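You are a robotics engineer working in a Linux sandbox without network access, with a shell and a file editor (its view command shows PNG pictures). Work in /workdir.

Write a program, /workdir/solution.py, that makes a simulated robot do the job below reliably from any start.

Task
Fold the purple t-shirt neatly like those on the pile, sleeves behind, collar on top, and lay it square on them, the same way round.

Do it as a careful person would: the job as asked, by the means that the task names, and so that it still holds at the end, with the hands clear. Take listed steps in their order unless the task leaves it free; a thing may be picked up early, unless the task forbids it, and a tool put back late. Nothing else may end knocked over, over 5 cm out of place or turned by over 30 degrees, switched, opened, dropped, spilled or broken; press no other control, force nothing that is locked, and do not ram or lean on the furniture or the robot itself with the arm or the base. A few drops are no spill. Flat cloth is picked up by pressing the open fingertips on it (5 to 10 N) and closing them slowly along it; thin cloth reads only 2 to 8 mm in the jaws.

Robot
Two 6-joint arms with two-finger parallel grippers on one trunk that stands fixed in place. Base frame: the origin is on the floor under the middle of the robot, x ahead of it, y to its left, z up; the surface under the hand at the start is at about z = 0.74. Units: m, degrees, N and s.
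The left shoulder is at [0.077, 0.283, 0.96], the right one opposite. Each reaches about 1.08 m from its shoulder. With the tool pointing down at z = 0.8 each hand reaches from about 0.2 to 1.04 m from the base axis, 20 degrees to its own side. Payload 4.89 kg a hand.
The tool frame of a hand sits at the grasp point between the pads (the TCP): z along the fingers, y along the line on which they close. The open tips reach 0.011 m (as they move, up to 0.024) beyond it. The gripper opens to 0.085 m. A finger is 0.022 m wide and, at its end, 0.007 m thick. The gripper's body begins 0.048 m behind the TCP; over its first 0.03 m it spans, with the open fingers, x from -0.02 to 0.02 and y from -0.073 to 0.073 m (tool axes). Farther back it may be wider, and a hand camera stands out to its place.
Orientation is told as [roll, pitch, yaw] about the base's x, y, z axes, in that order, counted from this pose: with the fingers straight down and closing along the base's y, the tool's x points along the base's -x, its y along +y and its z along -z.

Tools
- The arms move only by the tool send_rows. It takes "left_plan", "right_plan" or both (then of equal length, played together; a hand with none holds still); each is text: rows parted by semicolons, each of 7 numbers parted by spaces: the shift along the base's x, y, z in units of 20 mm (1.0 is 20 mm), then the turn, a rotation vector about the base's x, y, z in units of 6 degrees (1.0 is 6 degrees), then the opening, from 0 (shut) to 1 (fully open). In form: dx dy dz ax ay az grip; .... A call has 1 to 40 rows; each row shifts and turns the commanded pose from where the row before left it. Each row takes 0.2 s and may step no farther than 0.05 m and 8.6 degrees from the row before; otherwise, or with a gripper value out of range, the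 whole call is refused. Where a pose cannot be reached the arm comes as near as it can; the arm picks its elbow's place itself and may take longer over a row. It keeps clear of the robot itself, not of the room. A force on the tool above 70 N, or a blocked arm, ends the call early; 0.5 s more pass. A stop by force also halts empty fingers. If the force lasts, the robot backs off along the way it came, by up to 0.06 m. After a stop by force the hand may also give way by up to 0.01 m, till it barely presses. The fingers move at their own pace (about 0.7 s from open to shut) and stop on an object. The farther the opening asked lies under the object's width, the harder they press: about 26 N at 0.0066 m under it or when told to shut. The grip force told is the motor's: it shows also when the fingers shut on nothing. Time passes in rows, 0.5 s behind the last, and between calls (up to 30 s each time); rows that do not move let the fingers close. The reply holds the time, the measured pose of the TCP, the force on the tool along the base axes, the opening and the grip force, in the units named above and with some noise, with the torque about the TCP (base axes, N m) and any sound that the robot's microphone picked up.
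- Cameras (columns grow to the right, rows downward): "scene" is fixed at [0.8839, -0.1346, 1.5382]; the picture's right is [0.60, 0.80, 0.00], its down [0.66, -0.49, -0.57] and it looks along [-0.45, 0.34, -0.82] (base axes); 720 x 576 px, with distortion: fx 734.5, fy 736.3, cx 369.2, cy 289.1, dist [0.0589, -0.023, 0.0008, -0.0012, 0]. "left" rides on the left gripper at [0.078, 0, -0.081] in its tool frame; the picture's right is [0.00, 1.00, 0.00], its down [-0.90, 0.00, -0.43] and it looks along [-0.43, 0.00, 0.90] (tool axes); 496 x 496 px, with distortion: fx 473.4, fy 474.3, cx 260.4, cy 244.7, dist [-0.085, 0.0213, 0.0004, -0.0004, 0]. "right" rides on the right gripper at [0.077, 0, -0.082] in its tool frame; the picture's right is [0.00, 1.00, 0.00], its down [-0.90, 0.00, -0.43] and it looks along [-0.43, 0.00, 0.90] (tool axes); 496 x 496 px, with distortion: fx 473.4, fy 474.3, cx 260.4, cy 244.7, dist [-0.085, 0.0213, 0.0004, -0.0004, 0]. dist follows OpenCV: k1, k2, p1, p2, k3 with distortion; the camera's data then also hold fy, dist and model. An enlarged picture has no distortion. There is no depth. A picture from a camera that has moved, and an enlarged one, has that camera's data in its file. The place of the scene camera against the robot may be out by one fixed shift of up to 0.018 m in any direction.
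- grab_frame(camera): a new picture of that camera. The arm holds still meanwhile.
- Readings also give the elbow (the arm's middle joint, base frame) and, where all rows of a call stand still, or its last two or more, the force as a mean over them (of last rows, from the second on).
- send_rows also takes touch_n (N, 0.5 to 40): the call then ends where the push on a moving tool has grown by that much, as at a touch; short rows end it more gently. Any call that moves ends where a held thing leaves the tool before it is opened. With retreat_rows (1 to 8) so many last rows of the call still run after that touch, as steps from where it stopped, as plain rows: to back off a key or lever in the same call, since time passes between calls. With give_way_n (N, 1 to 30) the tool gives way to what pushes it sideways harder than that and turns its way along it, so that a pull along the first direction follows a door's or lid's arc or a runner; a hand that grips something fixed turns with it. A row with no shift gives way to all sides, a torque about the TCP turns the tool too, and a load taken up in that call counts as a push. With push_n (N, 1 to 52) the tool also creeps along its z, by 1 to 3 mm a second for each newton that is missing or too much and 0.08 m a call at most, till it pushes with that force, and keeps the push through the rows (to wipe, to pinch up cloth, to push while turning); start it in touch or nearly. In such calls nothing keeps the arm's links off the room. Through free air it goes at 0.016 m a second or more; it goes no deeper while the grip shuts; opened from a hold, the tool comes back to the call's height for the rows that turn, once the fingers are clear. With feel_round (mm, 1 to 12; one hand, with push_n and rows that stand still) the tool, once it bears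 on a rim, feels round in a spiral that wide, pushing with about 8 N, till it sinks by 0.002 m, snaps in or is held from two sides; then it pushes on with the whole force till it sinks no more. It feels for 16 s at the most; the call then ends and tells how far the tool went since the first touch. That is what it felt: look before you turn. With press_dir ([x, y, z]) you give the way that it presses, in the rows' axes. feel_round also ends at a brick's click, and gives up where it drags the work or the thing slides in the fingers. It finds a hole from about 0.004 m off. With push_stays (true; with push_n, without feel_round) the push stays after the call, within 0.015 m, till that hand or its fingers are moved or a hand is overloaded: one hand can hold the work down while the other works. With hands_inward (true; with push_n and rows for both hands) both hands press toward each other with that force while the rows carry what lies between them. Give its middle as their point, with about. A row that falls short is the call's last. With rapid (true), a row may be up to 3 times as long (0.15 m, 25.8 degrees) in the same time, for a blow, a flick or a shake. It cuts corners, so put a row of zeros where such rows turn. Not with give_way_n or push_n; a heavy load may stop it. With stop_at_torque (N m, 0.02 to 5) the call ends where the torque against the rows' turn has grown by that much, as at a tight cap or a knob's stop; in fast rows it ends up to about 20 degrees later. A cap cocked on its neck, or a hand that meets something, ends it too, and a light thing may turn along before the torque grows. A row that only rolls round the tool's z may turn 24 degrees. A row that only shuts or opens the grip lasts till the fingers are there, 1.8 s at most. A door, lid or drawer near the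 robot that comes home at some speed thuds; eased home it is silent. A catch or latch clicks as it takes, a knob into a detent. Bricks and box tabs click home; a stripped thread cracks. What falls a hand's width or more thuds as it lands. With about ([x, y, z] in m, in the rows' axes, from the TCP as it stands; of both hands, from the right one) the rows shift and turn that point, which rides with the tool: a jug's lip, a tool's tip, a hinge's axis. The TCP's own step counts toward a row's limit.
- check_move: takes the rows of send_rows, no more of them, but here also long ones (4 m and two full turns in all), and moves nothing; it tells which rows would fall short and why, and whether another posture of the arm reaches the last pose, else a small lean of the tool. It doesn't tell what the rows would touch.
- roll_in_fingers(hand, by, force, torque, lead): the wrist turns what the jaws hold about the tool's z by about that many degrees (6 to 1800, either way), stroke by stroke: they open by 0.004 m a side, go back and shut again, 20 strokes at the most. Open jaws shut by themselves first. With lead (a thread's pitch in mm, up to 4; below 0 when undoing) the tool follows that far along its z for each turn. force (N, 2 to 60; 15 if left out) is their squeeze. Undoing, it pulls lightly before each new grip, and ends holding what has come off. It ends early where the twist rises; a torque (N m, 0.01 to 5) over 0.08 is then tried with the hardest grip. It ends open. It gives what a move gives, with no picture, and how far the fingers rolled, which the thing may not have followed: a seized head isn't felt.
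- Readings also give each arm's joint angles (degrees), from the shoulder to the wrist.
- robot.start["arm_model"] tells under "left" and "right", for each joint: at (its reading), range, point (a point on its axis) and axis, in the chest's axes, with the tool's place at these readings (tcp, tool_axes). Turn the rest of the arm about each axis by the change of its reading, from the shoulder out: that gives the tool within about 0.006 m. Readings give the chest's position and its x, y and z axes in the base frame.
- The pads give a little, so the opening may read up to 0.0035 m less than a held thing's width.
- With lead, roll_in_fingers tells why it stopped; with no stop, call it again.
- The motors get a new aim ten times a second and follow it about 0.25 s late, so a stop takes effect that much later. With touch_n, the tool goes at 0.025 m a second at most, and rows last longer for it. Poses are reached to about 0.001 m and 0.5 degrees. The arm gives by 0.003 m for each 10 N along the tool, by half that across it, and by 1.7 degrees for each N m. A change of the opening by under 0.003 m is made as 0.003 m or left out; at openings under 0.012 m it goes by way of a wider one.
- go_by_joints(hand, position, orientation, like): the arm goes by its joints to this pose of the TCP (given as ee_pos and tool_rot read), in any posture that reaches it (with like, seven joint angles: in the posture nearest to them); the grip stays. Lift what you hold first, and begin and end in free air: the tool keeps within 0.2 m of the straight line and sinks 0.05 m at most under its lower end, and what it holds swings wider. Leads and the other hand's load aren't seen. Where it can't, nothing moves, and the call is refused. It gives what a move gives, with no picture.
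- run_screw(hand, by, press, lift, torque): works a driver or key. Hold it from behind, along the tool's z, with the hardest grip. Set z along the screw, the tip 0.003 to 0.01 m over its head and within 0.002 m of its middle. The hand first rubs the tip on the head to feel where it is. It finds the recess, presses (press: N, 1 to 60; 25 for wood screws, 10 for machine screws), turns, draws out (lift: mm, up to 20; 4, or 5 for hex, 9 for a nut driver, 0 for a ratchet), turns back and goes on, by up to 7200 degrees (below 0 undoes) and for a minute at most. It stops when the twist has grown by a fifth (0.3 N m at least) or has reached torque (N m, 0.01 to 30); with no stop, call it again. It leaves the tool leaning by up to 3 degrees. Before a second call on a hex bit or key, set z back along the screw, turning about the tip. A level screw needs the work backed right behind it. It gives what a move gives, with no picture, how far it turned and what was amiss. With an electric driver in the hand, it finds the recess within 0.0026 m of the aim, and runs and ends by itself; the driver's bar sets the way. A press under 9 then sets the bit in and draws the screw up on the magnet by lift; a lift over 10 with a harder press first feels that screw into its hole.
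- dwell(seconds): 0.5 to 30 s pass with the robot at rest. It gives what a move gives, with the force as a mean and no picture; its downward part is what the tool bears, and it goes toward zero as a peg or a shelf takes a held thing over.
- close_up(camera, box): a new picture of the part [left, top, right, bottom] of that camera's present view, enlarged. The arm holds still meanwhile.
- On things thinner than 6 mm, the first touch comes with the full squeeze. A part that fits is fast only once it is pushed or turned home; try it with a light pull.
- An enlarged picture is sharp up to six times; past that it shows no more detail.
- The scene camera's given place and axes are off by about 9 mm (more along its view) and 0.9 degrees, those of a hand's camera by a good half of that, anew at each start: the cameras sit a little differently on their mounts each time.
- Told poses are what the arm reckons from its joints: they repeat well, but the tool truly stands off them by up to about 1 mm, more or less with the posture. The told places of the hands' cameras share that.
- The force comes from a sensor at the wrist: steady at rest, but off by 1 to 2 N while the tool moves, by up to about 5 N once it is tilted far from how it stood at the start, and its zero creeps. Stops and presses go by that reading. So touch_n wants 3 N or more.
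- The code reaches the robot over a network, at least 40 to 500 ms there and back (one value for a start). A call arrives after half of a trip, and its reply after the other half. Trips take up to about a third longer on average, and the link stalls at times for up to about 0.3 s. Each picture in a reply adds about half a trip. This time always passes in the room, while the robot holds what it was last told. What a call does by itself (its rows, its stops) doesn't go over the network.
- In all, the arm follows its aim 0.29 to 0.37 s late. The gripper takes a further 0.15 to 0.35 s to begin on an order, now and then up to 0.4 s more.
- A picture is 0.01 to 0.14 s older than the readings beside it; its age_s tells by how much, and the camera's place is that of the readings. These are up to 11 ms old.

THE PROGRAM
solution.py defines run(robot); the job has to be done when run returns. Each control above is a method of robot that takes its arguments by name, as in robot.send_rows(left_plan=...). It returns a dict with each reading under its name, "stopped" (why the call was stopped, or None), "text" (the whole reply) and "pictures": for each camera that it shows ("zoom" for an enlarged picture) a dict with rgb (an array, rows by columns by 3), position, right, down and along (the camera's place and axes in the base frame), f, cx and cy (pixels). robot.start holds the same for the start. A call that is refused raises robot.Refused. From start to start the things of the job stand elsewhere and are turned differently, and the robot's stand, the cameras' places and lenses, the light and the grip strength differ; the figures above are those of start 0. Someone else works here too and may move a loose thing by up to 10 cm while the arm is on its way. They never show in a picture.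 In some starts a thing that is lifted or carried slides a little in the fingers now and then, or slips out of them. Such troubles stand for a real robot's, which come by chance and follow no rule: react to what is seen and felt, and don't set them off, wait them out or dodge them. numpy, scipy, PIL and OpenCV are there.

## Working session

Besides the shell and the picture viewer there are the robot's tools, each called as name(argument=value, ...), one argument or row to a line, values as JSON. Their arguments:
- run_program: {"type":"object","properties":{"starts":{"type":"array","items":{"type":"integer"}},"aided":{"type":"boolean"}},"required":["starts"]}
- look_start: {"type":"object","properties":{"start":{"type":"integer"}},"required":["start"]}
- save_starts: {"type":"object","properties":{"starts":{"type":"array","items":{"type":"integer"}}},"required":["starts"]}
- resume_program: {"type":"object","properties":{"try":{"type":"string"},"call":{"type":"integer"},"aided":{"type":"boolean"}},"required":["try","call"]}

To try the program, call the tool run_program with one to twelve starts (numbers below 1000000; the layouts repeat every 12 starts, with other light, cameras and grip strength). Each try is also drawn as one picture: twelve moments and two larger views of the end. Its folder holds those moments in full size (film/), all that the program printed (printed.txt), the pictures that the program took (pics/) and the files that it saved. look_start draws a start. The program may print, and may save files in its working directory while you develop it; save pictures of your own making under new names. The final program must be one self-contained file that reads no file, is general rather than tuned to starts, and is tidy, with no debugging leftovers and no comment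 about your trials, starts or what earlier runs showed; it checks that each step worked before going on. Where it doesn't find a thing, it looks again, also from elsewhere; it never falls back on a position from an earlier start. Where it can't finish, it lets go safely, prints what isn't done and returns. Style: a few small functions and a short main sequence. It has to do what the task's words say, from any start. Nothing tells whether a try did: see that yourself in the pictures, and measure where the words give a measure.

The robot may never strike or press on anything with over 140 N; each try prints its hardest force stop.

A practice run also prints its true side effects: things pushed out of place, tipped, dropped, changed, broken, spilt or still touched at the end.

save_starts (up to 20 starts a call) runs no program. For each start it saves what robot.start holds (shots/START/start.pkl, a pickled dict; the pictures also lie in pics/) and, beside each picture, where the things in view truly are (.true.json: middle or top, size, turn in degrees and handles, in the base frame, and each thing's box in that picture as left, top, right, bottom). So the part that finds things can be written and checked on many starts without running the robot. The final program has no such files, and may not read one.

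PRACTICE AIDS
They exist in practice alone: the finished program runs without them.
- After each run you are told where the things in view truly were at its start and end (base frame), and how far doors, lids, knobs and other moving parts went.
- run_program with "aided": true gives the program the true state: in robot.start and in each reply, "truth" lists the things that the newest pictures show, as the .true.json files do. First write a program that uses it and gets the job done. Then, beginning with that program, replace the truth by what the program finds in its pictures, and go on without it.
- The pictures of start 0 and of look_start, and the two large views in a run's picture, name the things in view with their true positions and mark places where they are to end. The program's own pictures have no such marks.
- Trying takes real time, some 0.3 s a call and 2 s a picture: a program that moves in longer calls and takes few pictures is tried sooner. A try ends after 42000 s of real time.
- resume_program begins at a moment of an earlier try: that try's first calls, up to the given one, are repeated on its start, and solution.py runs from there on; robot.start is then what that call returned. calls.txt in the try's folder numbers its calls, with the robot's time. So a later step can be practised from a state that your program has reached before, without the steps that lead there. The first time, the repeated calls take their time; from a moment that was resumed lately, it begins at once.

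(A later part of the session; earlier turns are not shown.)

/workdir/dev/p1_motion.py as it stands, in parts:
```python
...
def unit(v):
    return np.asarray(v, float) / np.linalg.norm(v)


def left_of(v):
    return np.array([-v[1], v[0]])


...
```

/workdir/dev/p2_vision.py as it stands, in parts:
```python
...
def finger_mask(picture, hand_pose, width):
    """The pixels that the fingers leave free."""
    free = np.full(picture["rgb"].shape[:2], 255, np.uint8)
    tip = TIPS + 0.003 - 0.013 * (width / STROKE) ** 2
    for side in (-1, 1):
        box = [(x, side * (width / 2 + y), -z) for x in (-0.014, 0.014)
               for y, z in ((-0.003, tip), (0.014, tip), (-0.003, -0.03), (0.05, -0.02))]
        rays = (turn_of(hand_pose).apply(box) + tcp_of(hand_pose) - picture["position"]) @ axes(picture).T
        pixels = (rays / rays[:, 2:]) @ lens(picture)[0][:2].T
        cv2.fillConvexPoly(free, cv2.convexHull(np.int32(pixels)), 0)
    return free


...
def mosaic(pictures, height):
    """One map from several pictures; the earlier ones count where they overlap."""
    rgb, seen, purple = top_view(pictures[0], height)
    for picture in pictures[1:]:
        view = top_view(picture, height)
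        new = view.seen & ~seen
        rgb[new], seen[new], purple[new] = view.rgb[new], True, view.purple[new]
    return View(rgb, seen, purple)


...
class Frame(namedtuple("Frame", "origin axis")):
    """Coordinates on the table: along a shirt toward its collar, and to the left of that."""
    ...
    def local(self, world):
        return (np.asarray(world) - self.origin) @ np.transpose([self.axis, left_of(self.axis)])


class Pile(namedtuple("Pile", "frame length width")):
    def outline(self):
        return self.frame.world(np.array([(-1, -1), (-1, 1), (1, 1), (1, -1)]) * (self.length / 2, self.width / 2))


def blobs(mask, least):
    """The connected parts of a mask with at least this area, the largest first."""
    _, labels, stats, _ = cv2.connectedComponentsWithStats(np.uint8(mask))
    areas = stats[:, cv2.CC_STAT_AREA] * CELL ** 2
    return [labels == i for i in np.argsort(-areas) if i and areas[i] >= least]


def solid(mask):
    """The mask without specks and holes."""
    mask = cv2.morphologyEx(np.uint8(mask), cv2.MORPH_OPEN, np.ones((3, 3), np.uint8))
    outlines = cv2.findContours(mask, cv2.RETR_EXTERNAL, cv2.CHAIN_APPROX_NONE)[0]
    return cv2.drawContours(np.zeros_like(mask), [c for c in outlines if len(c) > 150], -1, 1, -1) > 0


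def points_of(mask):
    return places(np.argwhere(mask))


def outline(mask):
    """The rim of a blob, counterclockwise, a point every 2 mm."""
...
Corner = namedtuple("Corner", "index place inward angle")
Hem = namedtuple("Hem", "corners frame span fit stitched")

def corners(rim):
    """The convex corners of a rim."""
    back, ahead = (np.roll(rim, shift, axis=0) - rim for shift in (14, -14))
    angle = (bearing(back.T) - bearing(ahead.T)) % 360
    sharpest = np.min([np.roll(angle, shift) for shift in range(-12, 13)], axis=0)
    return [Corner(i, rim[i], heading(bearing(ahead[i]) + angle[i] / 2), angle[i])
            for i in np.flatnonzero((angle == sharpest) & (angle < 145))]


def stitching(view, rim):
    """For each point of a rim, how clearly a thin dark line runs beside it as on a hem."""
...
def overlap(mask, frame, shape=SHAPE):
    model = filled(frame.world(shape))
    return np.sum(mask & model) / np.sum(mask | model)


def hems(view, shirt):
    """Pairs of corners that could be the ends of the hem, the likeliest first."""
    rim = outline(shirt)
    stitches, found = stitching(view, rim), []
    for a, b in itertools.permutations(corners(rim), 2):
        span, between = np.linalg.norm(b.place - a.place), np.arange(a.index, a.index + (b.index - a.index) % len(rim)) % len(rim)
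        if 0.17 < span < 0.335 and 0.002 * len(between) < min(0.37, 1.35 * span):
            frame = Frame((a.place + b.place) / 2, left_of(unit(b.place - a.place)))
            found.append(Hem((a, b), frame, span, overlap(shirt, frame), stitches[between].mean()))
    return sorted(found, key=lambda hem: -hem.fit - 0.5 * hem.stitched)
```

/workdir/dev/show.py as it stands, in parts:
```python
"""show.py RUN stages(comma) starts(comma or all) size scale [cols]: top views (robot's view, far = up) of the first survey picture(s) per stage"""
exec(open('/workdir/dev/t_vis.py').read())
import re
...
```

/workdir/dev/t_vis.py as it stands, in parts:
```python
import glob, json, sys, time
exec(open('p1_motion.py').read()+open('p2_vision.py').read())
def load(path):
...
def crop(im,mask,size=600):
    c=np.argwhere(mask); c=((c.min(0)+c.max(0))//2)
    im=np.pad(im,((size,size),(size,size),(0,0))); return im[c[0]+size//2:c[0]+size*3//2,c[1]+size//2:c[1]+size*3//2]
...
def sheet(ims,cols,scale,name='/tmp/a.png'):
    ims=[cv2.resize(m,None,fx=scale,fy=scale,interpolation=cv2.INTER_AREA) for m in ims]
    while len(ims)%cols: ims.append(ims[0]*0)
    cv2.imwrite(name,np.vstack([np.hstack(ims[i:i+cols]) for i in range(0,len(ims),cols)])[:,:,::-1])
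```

View /tmp/b.png

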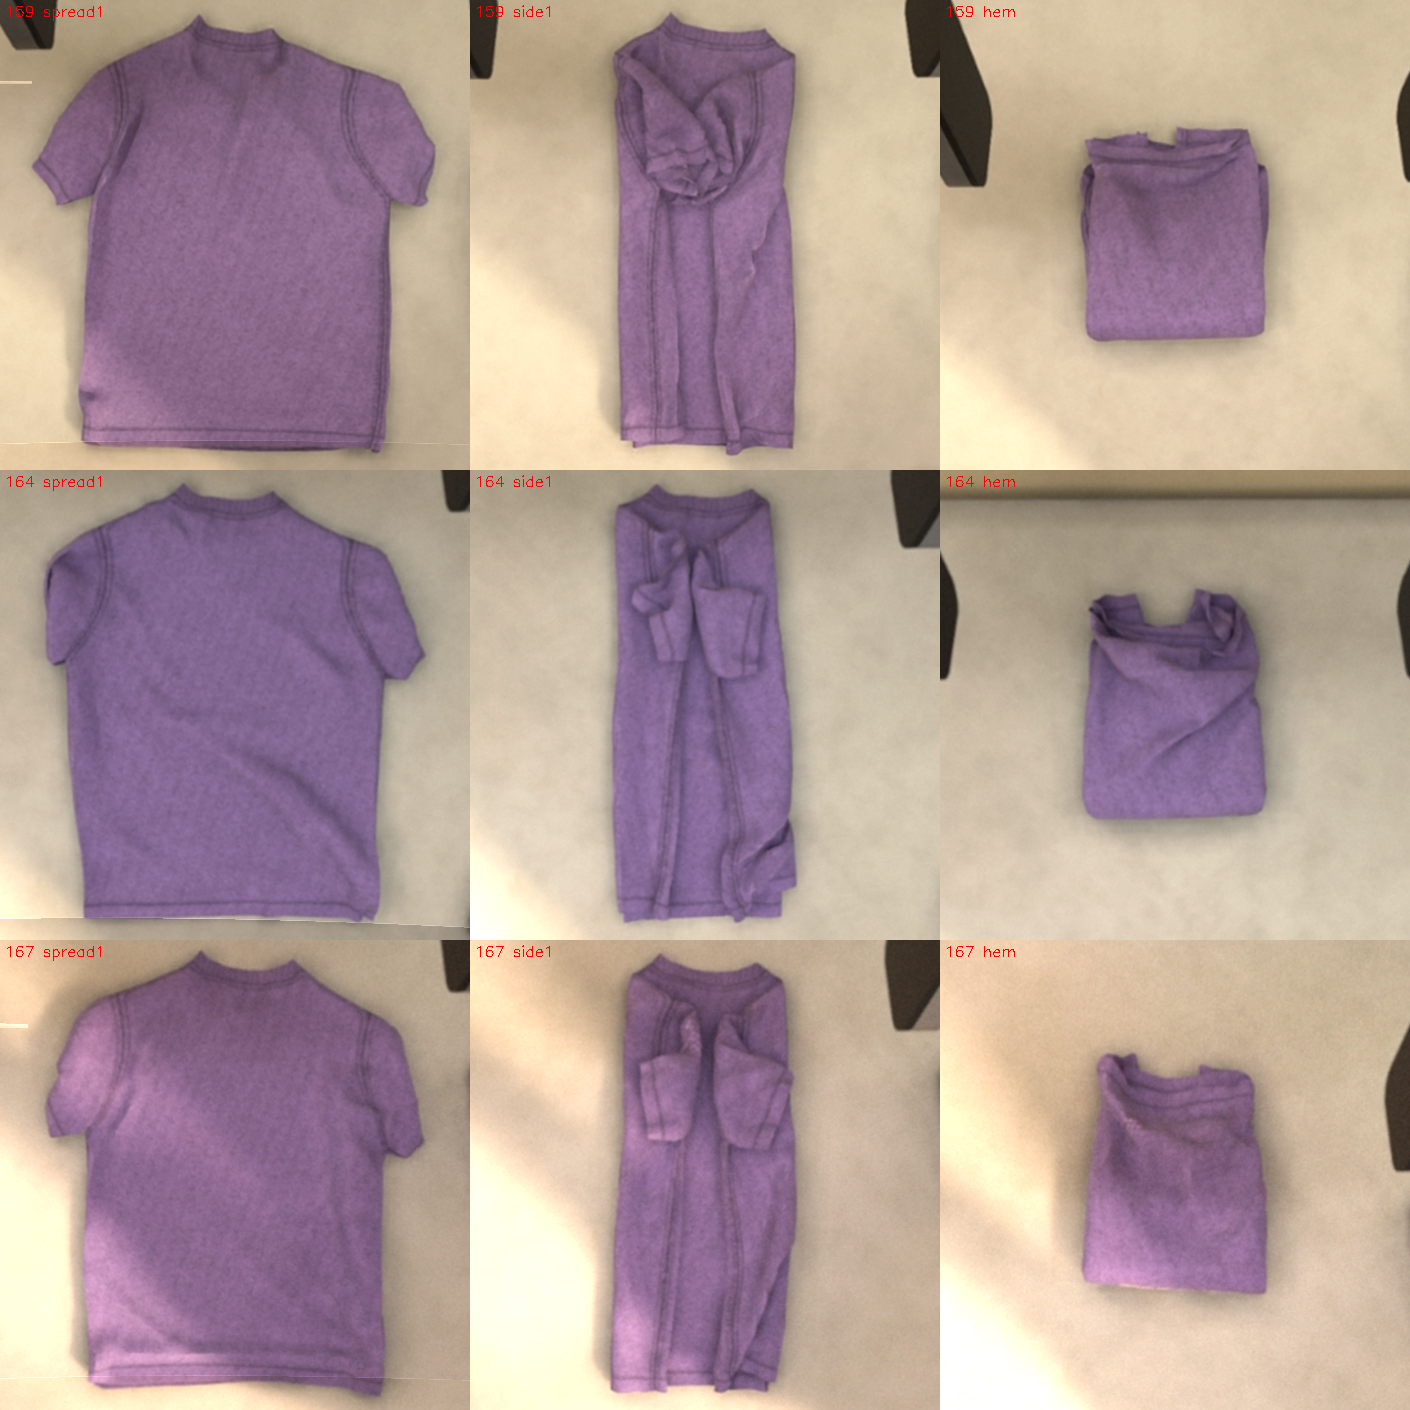

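View /tmp/a.png

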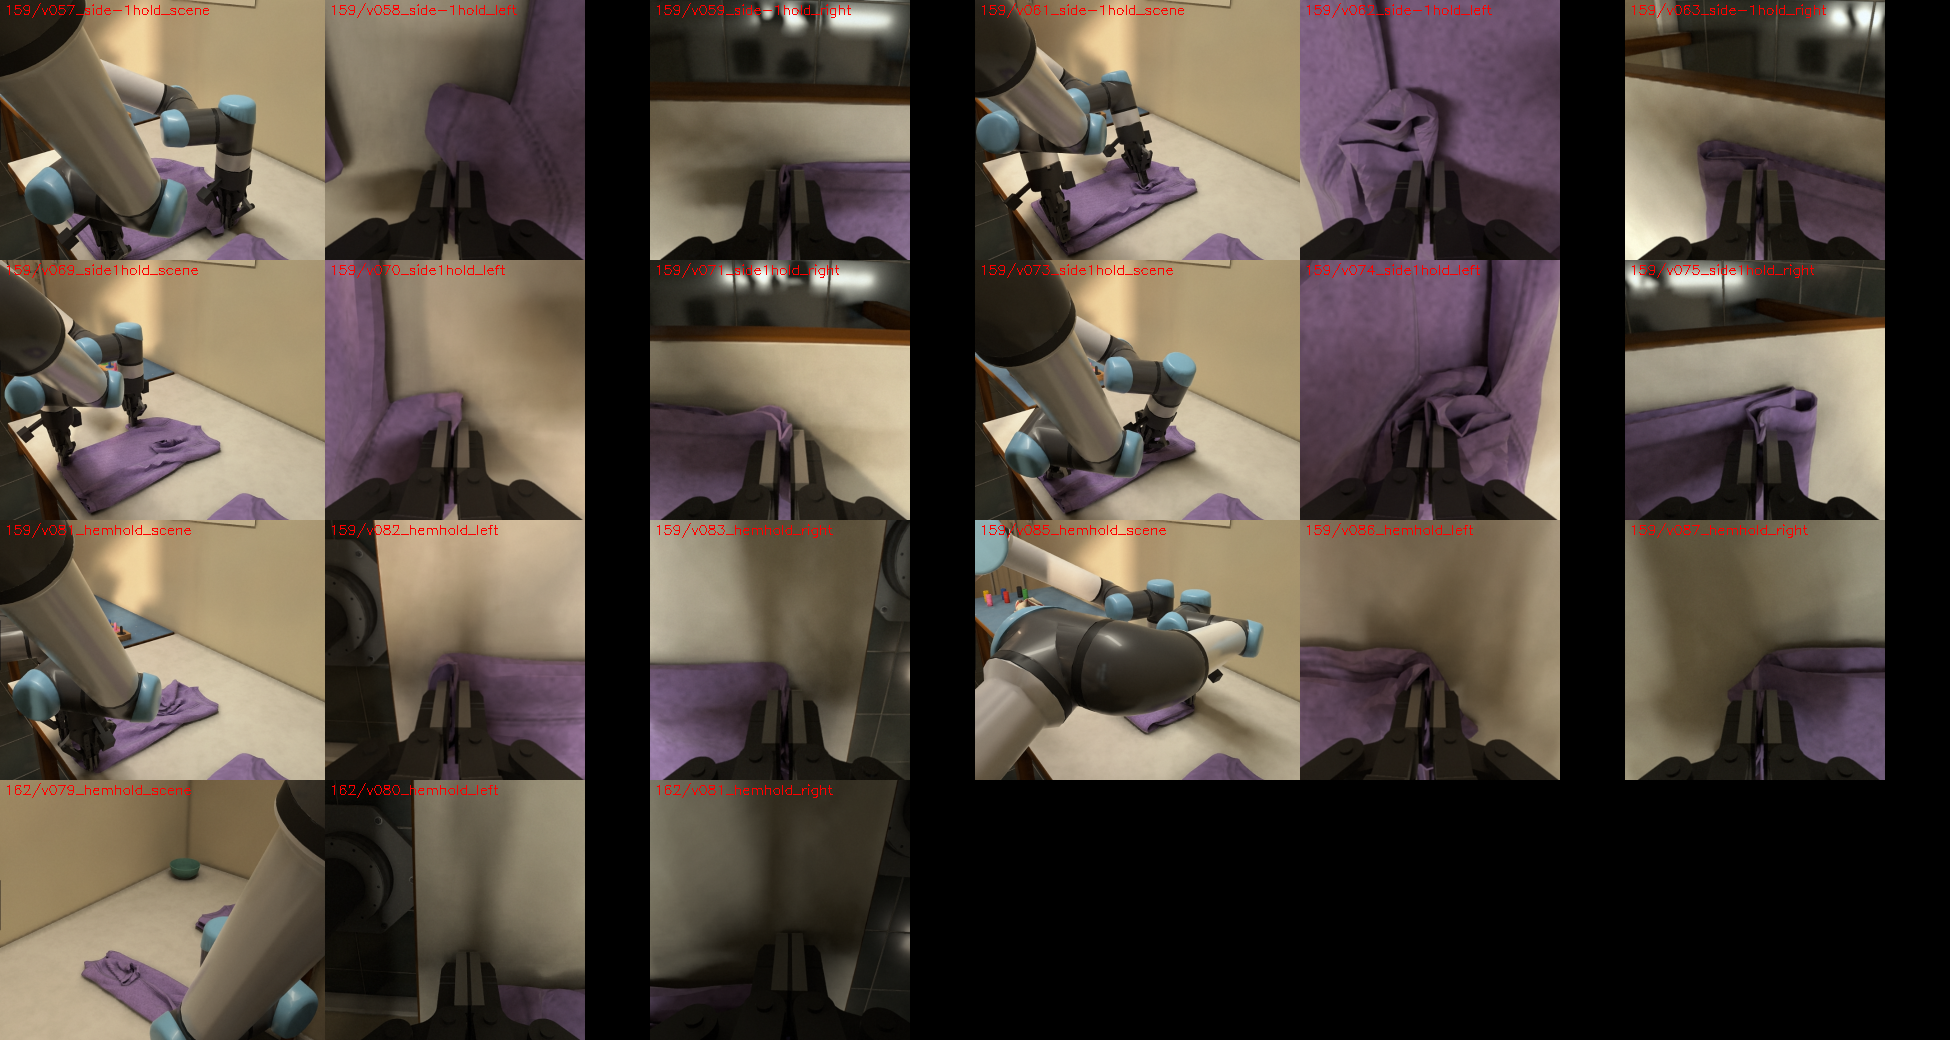

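```bash
cd /workdir/runs; python3 - <<'E'
import json,glob
for f in ['007_start159/v090_hem_left.json','007_start164/v090_hem_left.json','007_start164/v078_side1_left.json','007_start164/v052_spread1_left.json']:
    print(json.load(open(f))['truth'])
E
cat 007_start159/printed.txt | tail; cd ../dev; python3 show.py 007 spread0 all 420 0.9 4
```

```text
[{'name': 'purple t-shirt', 'centre': [0.724, 0.111, 0.754], 'corners': [[0.635, 0.194, 0.758], [0.64, 0.022, 0.759], [0.843, 0.036, 0.75], [0.828, 0.198, 0.76]], 'top_z': 0.779, 'own_corners': [[0.844, 0.096, 0.749], [0.837, 0.17, 0.747], [0.706, 0.138, 0.767], [0.702, 0.111, 0.749]], 'lies_open': 0.26, 'neck': [0.828, 0.1, 0.741]}]
[{'name': 'purple t-shirt', 'centre': [0.663, 0.004, 0.755], 'corners': [[0.571, 0.083, 0.763], [0.578, -0.083, 0.76], [0.792, -0.048, 0.753], [0.776, 0.08, 0.76]], 'top_z': 0.797, 'own_corners': [[0.798, -0.029, 0.743], [0.789, 0.05, 0.747], [0.669, 0.067, 0.754], [0.658, -0.044, 0.749]], 'lies_open': 0.25, 'neck': [0.76, -0.002, 0.749]}, {'name': 'folded purple t-shirt', 'centre': [0.384, -0.367, 0.771], 'size': [0.189, 0.229, 0.021], 'yaw': -114.0, 'tilt': 0, 'foot_top_z': [0.761, 0.782]}, {'name': 'folded purple t-shirt', 'centre': [0.394, -0.362, 0.75], 'size': [0.189, 0.229, 0.021], 'yaw': -116.0, 'tilt': 0, 'foot_top_z': [0.738, 0.762]}]
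[{'name': 'purple t-shirt', 'centre': [0.569, 0.001, 0.749], 'corners': [[0.342, 0.078, 0.751], [0.345, -0.08, 0.742], [0.774, -0.053, 0.742], [0.758, 0.081, 0.746]], 'top_z': 0.776, 'own_corners': [[0.347, -0.041, 0.756], [0.351, 0.05, 0.759], [0.668, 0.065, 0.765], [0.662, -0.048, 0.75]], 'lies_open': 0.48, 'neck': [0.767, -0.002, 0.742]}, {'name': 'folded purple t-shirt', 'centre': [0.384, -0.367, 0.771], 'size': [0.189, 0.229, 0.021], 'yaw': -114.0, 'tilt': 0, 'foot_top_z': [0.761, 0.782]}, {'name': 'folded purple t-shirt', 'centre': [0.394, -0.362, 0.75], 'size': [0.189, 0.229, 0.021], 'yaw': -116.0, 'tilt': 0, 'foot_top_z': [0.738, 0.762]}]
[{'name': 'purple t-shirt', 'centre': [0.571, -0.005, 0.746], 'corners': [[0.348, 0.138, 0.749], [0.346, -0.148, 0.75], [0.71, -0.163, 0.747], [0.711, 0.167, 0.745]], 'top_z': 0.769, 'own_corners': [[0.353, -0.148, 0.742], [0.351, 0.131, 0.742], [0.638, 0.172, 0.741], [0.638, -0.143, 0.741]], 'lies_open': 0.86, 'neck': [0.768, -0.006, 0.742]}, {'name': 'folded purple t-shirt', 'centre': [0.384, -0.367, 0.771], 'size': [0.189, 0.229, 0.021], 'yaw': -114.0, 'tilt': 0, 'foot_top_z': [0.761, 0.782]}, {'name': 'folded purple t-shirt', 'centre': [0.394, -0.362, 0.75], 'size': [0.189, 0.229, 0.021], 'yaw': -116.0, 'tilt': 0, 'foot_top_z': [0.738, 0.762]}]
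```

View /tmp/a.png

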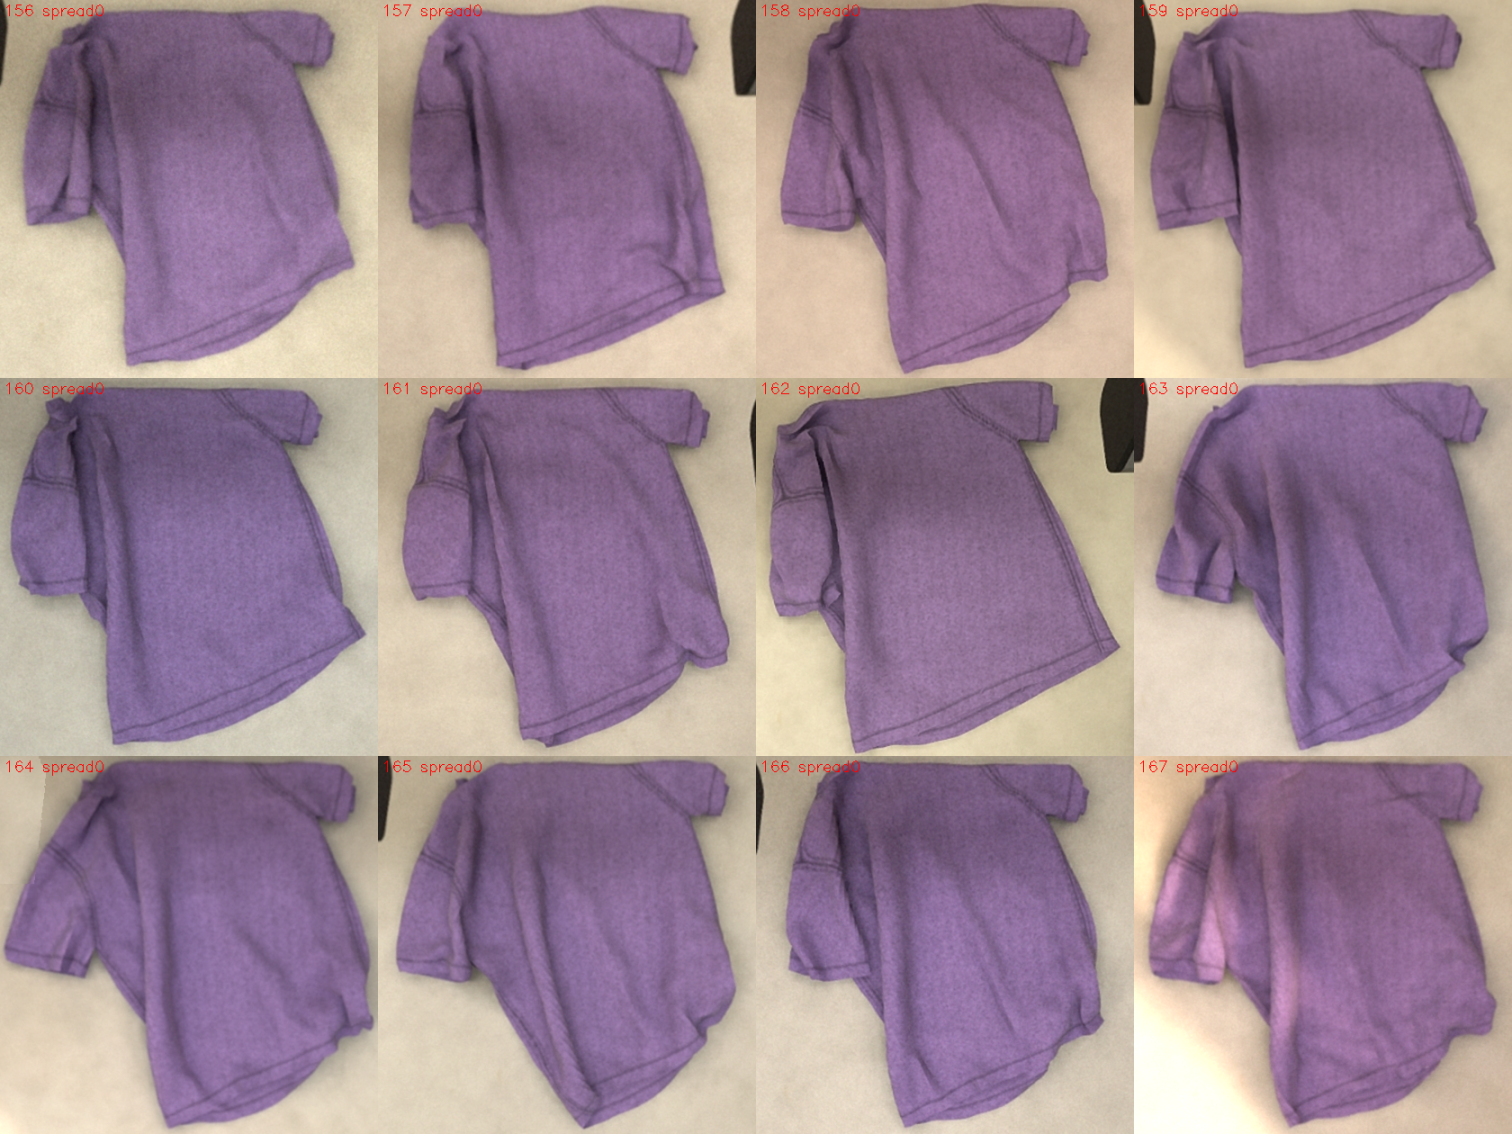

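```bash
cd /workdir/dev; python3 - <<'E'
s=open('p2_vision.py').read()
s=s.replace('''    free = np.full(picture["rgb"].shape[:2], 255, np.uint8)
''','''    free = np.zeros(picture["rgb"].shape[:2], np.uint8)
    free[2:-2, 2:-2] = 255
''')
s=s.replace('''        new = view.seen & ~seen
        rgb[new], seen[new], purple[new] = view.rgb[new], True, view.purple[new]''','''        new, shared = view.seen & ~seen, view.seen & seen
        gain = (rgb[shared].sum() + 1) / (view.rgb[shared].sum() + 1)
        rgb[new], seen[new], purple[new] = np.minimum(view.rgb[new] * gain, 255), True, view.purple[new]''')
open('p2_vision.py','w').write(s)
E
cat > t_hem.py <<'E'
exec(open('t_vis.py').read())
import re,pickle,os
def states():
    for f in sorted(glob.glob('../runs/004_start*/v*flat*.png')):
        p=load(f[:-4]); yield f[8:-4],[p],p['truth']
    for d in sorted(glob.glob('../runs/0*_start*')):
        for st in sorted({re.sub(r'.*v\d+_(.*)_\w+\.png',r'\1',f) for f in glob.glob(d+'/v*_spread?_*.png')}):
            P=[load(f[:-4]) for f in sorted(glob.glob(d+f'/v*_{st}_*.png'))][:2]
            T=[t for t in P[0]['truth'] or [] if t['name']=='purple t-shirt']
            if T: yield d[8:]+' '+st,P,T[0]
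ims=[]
for name,P,T in states():
    v=mosaic(P,0.745); c=np.array(T['own_corners'])[:2,:2]
    sh=min(blobs(solid(v.purple),0.015),key=lambda b:np.linalg.norm(points_of(b).mean(0)-T['centre'][:2]))
    H=hems(v,sh); out=[]
    rim=outline(sh)
    for h in H[:4]:
        a,b=h.corners; e=min(np.linalg.norm([a.place,b.place]-cc,axis=1).max() for cc in (c,c[::-1]))
        between=np.arange(a.index,a.index+(b.index-a.index)%len(rim))%len(rim); dev=h.frame.local(rim[between])[:,0]
        out.append('%s fit%.2f st%.2f sp%.2f in%.0f out%.0f a%d,%d'%('OK ' if e<0.06 else 'bad',h.fit,h.stitched,h.span,dev.max()*1000,-dev.min()*1000,a.angle,b.angle))
    if not out or out[0][:2]!='OK' or (len(H)>1 and H[0].fit<0.8 and out[1][:2]!='OK' and H[0].fit+H[0].stitched/2-H[1].fit-H[1].stitched/2<0.12): print(name,T['lies_open'],*out,sep=' | ')
E
python3 t_hem.py
```

```text
004_start0/v010_flat1 | 0.75 | OK  fit0.64 st0.67 sp0.26 in-0 out33 a112,106 | bad fit0.68 st0.43 sp0.19 in0 out10 a115,125 | bad fit0.70 st0.26 sp0.24 in20 out1 a89,112 | bad fit0.57 st0.49 sp0.31 in0 out20 a125,89
004_start0/v019_flat2 | 0.58 | bad fit0.54 st0.61 sp0.25 in24 out13 a135,87 | OK  fit0.60 st0.41 sp0.24 in0 out2 a71,131 | bad fit0.52 st0.55 sp0.29 in13 out24 a131,87 | bad fit0.52 st0.55 sp0.20 in30 out20 a131,102
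004_start132/v012_flat1 | 0.68 | OK  fit0.62 st0.74 sp0.26 in-0 out35 a131,128 | bad fit0.59 st0.56 sp0.31 in-0 out24 a129,97 | bad fit0.62 st0.35 sp0.22 in27 out1 a97,131 | bad fit0.57 st0.32 sp0.29 in34 out2 a128,126
004_start36/v010_flat1 | 0.7 | OK  fit0.64 st0.82 sp0.24 in0 out26 a124,119 | bad fit0.69 st0.54 sp0.19 in0 out10 a110,132 | bad fit0.58 st0.68 sp0.27 in54 out4 a119,110 | bad fit0.70 st0.35 sp0.24 in15 out3 a116,124
004_start72/v021_flat2 | 0.82 | bad fit0.73 st0.64 sp0.31 in61 out2 a100,89 | bad fit0.71 st0.50 sp0.28 in47 out2 a127,103 | OK  fit0.75 st0.41 sp0.30 in-0 out8 a89,127 | bad fit0.68 st0.39 sp0.28 in2 out11 a103,123
004_start96/v023_flat2 | 0.71 | OK  fit0.75 st0.53 sp0.29 in0 out9 a107,117 | bad fit0.64 st0.53 sp0.29 in50 out4 a117,117 | bad fit0.63 st0.35 sp0.32 in31 out4 a88,107 | bad fit0.73 st0.15 sp0.25 in3 out5 a117,125
007_start162 spread0 | 0.76 | OK  fit0.74 st0.78 sp0.32 in0 out26 a93,102 | bad fit0.66 st0.74 sp0.31 in45 out6 a102,120 | bad fit0.60 st0.69 sp0.24 in31 out1 a102,112 | bad fit0.72 st0.38 sp0.30 in0 out21 a120,124
007_start163 spread0 | 0.72 | OK  fit0.61 st0.71 sp0.25 in0 out38 a94,135 | bad fit0.62 st0.62 sp0.24 in75 out0 a106,94 | bad fit0.61 st0.23 sp0.25 in45 out1 a135,123 | bad fit0.59 st0.26 sp0.27 in28 out19 a135,135
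007_start165 spread0 | 0.72 | bad fit0.62 st0.62 sp0.27 in58 out1 a107,114 | bad fit0.50 st0.54 sp0.21 in29 out1 a127,114 | bad fit0.65 st0.19 sp0.22 in0 out17 a139,107 | bad fit0.63 st0.21 sp0.30 in-0 out18 a123,139
```

```bash
cd /workdir/dev; python3 - <<'E'
s=open('p2_vision.py').read()
s=s[:s.index('def hems(')]+'''def hems(view, shirt):
    """Pairs of corners that could be the ends of the hem, the likeliest first."""
    rim = outline(shirt)
    stitches, found = stitching(view, rim), []
    for a, b in itertools.permutations(corners(rim), 2):
        span, between = np.linalg.norm(b.place - a.place), (a.index + np.arange((b.index - a.index) % len(rim))) % len(rim)
        if 0.17 < span < 0.335 and 0.002 * len(between) < min(0.37, 1.35 * span):
            frame = Frame((a.place + b.place) / 2, left_of(unit(b.place - a.place)))
            fit, hollow = overlap(shirt, frame), frame.local(rim[between])[:, 0].max()
            score = fit + 0.5 * stitches[between].mean() - 5 * hollow - 0.5 * max(0, 0.29 - span)
            found.append(Hem((a, b), frame, span, fit, score))
    return sorted(found, key=lambda hem: -hem.score)
'''
s=s.replace('"corners frame span fit stitched"','"corners frame span fit score"').replace("(angle < 145)","(angle < 152)")
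open('p2_vision.py','w').write(s)
s=open('t_hem.py').read()
s=s.replace("h.stitched,h.span","h.score,h.span").replace("st%.2f","sc%.2f")
s=s[:s.index("    if not out or")]+"""    print(name,T['lies_open'],*[o[:26] for o in out[:3]],sep=' | ')
    if not out or out[0][:2]!='OK':
        im=v.rgb.copy()
        for k in corners(rim): cv2.circle(im,pt(k.place),6,(255,0,0),2)
        for q in c: cv2.circle(im,pt(q),4,(255,255,0),-1)
        if H: cv2.line(im,pt(H[0].corners[0].place),pt(H[0].corners[1].place),(0,255,0),2)
        im=crop(im,sh)[::-1,::-1].copy(); cv2.putText(im,name,(5,25),0,0.9,(255,0,0),2); ims.append(im)
if ims: sheet(ims[-20:],min(5,len(ims)),0.5)
"""
open('t_hem.py','w').write(s)
E
python3 t_hem.py
```

```text
004_start0/v010_flat1 | 0.75 | OK  fit0.64 sc0.96 sp0.26  | bad fit0.68 sc0.85 sp0.19  | bad fit0.57 sc0.82 sp0.31 
004_start0/v019_flat2 | 0.58 | OK  fit0.60 sc0.78 sp0.24  | bad fit0.52 sc0.73 sp0.29  | OK  fit0.53 sc0.72 sp0.27 
004_start12/v010_flat1 | 0.76 | OK  fit0.69 sc1.08 sp0.27  | bad fit0.69 sc0.89 sp0.22  | bad fit0.59 sc0.75 sp0.30 
004_start12/v019_flat2 | 0.91 | OK  fit0.94 sc1.44 sp0.31  | bad fit0.77 sc1.01 sp0.29  | bad fit0.78 sc0.98 sp0.24 
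004_start120/v010_flat1 | 0.74 | OK  fit0.70 sc1.06 sp0.23  | bad fit0.69 sc0.86 sp0.22  | bad fit0.64 sc0.75 sp0.30 
004_start120/v021_flat2 | 0.67 | OK  fit0.61 sc1.11 sp0.31  | bad fit0.66 sc0.68 sp0.25  | bad fit0.68 sc0.56 sp0.20 
004_start132/v012_flat1 | 0.68 | OK  fit0.62 sc0.97 sp0.26  | bad fit0.59 sc0.87 sp0.31  | bad fit0.62 sc0.62 sp0.22 
004_start132/v023_flat2 | 0.75 | OK  fit0.69 sc1.19 sp0.30  | bad fit0.72 sc0.76 sp0.25  | bad fit0.69 sc0.74 sp0.21 
004_start24/v012_flat1 | 0.71 | OK  fit0.66 sc0.94 sp0.24  | bad fit0.58 sc0.81 sp0.31  | bad fit0.66 sc0.74 sp0.25 
004_start24/v021_flat2 | 0.7 | OK  fit0.73 sc1.08 sp0.28  | bad fit0.65 sc0.73 sp0.27  | bad fit0.63 sc0.72 sp0.27 
004_start36/v010_flat1 | 0.7 | OK  fit0.64 sc1.03 sp0.24  | bad fit0.69 sc0.91 sp0.19  | bad fit0.58 sc0.79 sp0.31 
004_start36/v019_flat2 | 0.67 | OK  fit0.63 sc1.13 sp0.31  | bad fit0.66 sc0.76 sp0.24  | bad fit0.67 sc0.70 sp0.26 
004_start48/v010_flat1 | 0.78 | OK  fit0.75 sc1.20 sp0.27  | bad fit0.71 sc0.88 sp0.23  | bad fit0.70 sc0.80 sp0.29 
004_start48/v019_flat2 | 0.65 | OK  fit0.59 sc1.09 sp0.30  | bad fit0.66 sc0.66 sp0.27  | bad fit0.68 sc0.52 sp0.22 
004_start60/v012_flat1 | 0.72 | OK  fit0.70 sc1.07 sp0.25  | OK  fit0.68 sc1.05 sp0.29  | bad fit0.64 sc0.82 sp0.26 
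004_start60/v021_flat2 | 0.73 | OK  fit0.67 sc1.17 sp0.31  | bad fit0.71 sc0.73 sp0.26  | bad fit0.71 sc0.68 sp0.22 
004_start72/v010_flat1 | 0.73 | OK  fit0.69 sc1.03 sp0.26  | bad fit0.73 sc0.84 sp0.19  | bad fit0.59 sc0.79 sp0.31 
004_start72/v021_flat2 | 0.82 | OK  fit0.75 sc0.95 sp0.30  | bad fit0.68 sc0.86 sp0.28  | bad fit0.64 sc0.80 sp0.26 
004_start84/v010_flat1 | 0.77 | OK  fit0.72 sc1.07 sp0.24  | bad fit0.68 sc0.81 sp0.22  | bad fit0.66 sc0.74 sp0.29 
004_start84/v021_flat2 | 0.91 | OK  fit0.93 sc1.30 sp0.28  | bad fit0.73 sc0.91 sp0.29  | bad fit0.72 sc0.86 sp0.25 
004_start96/v012_flat1 | 0.72 | OK  fit0.69 sc1.07 sp0.25  | bad fit0.58 sc0.86 sp0.31  | bad fit0.66 sc0.67 sp0.24 
004_start96/v023_flat2 | 0.71 | OK  fit0.75 sc1.01 sp0.29  | bad fit0.73 sc0.77 sp0.25  | bad fit0.49 sc0.68 sp0.28 
007_start156 spread0 | 0.72 | OK  fit0.67 sc1.07 sp0.27  | bad fit0.61 sc0.82 sp0.22  | bad fit0.64 sc0.76 sp0.29 
007_start156 spread1 | 0.89 | OK  fit0.92 sc1.31 sp0.27  | bad fit0.81 sc1.03 sp0.20  | bad fit0.78 sc1.02 sp0.22 
007_start157 spread0 | 0.71 | OK  fit0.72 sc1.11 sp0.26  | bad fit0.59 sc0.76 sp0.31  | bad fit0.56 sc0.74 sp0.25 
007_start157 spread1 | 0.78 | OK  fit0.81 sc1.25 sp0.29  | bad fit0.80 sc0.85 sp0.20  | bad fit0.63 sc0.82 sp0.24 
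007_start158 spread0 | 0.71 | OK  fit0.70 sc1.00 sp0.25  | bad fit0.65 sc0.83 sp0.29  | bad fit0.59 sc0.79 sp0.25 
007_start158 spread1 | 0.88 | OK  fit0.90 sc1.35 sp0.28  | bad fit0.80 sc1.02 sp0.21  | bad fit0.78 sc1.01 sp0.23 
007_start159 spread0 | 0.74 | OK  fit0.70 sc1.14 sp0.30  | bad fit0.68 sc0.78 sp0.30  | bad fit0.68 sc0.75 sp0.25 
007_start159 spread1 | 0.87 | OK  fit0.93 sc1.42 sp0.30  | bad fit0.81 sc0.95 sp0.21  | bad fit0.71 sc0.85 sp0.27 
007_start160 spread0 | 0.74 | OK  fit0.69 sc1.13 sp0.31  | bad fit0.57 sc0.80 sp0.24  | bad fit0.59 sc0.78 sp0.21 
007_start160 spread1 | 0.81 | OK  fit0.88 sc1.22 sp0.30  | bad fit0.75 sc1.02 sp0.20  | bad fit0.80 sc1.01 sp0.21 
007_start161 spread0 | 0.71 | OK  fit0.70 sc1.00 sp0.24  | bad fit0.65 sc0.83 sp0.29  | bad fit0.67 sc0.76 sp0.25 
007_start161 spread1 | 0.81 | OK  fit0.88 sc1.35 sp0.26  | bad fit0.80 sc1.01 sp0.20  | bad fit0.68 sc0.92 sp0.28 
007_start162 spread0 | 0.76 | OK  fit0.74 sc1.13 sp0.32  | bad fit0.72 sc0.91 sp0.30  | bad fit0.58 sc0.86 sp0.24 
007_start162 spread1 | 0.87 | OK  fit0.93 sc1.41 sp0.30  | bad fit0.82 sc1.00 sp0.19  | bad fit0.65 sc0.88 sp0.27 
007_start163 spread0 | 0.72 | OK  fit0.61 sc0.94 sp0.25  | bad fit0.60 sc0.93 sp0.24  | bad fit0.65 sc0.75 sp0.25 
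007_start163 spread1 | 0.82 | OK  fit0.82 sc1.19 sp0.30  | bad fit0.75 sc0.97 sp0.22  | bad fit0.77 sc0.97 sp0.21 
007_start164 spread0 | 0.75 | OK  fit0.71 sc1.02 sp0.25  | bad fit0.68 sc0.74 sp0.22  | bad fit0.65 sc0.74 sp0.25 
007_start164 spread1 | 0.86 | OK  fit0.91 sc1.38 sp0.29  | bad fit0.78 sc0.98 sp0.24  | bad fit0.81 sc0.97 sp0.21 
007_start165 spread0 | 0.72 | OK  fit0.61 sc0.92 sp0.23  | bad fit0.63 sc0.73 sp0.30  | bad fit0.59 sc0.73 sp0.26 
007_start165 spread1 | 0.93 | OK  fit0.93 sc1.36 sp0.27  | bad fit0.70 sc0.97 sp0.31  | bad fit0.69 sc0.94 sp0.30 
007_start166 spread0 | 0.72 | OK  fit0.66 sc1.03 sp0.25  | bad fit0.69 sc0.79 sp0.27  | bad fit0.57 sc0.73 sp0.29 
007_start166 spread1 | 0.88 | OK  fit0.89 sc1.18 sp0.31  | bad fit0.78 sc1.03 sp0.23  | bad fit0.81 sc1.01 sp0.21 
007_start167 spread0 | 0.75 | OK  fit0.71 sc0.93 sp0.25  | bad fit0.59 sc0.72 sp0.26  | bad fit0.64 sc0.71 sp0.26 
007_start167 spread1 | 0.85 | OK  fit0.90 sc1.33 sp0.29  | bad fit0.80 sc0.95 sp0.22  | bad fit0.79 sc0.93 sp0.21 
```

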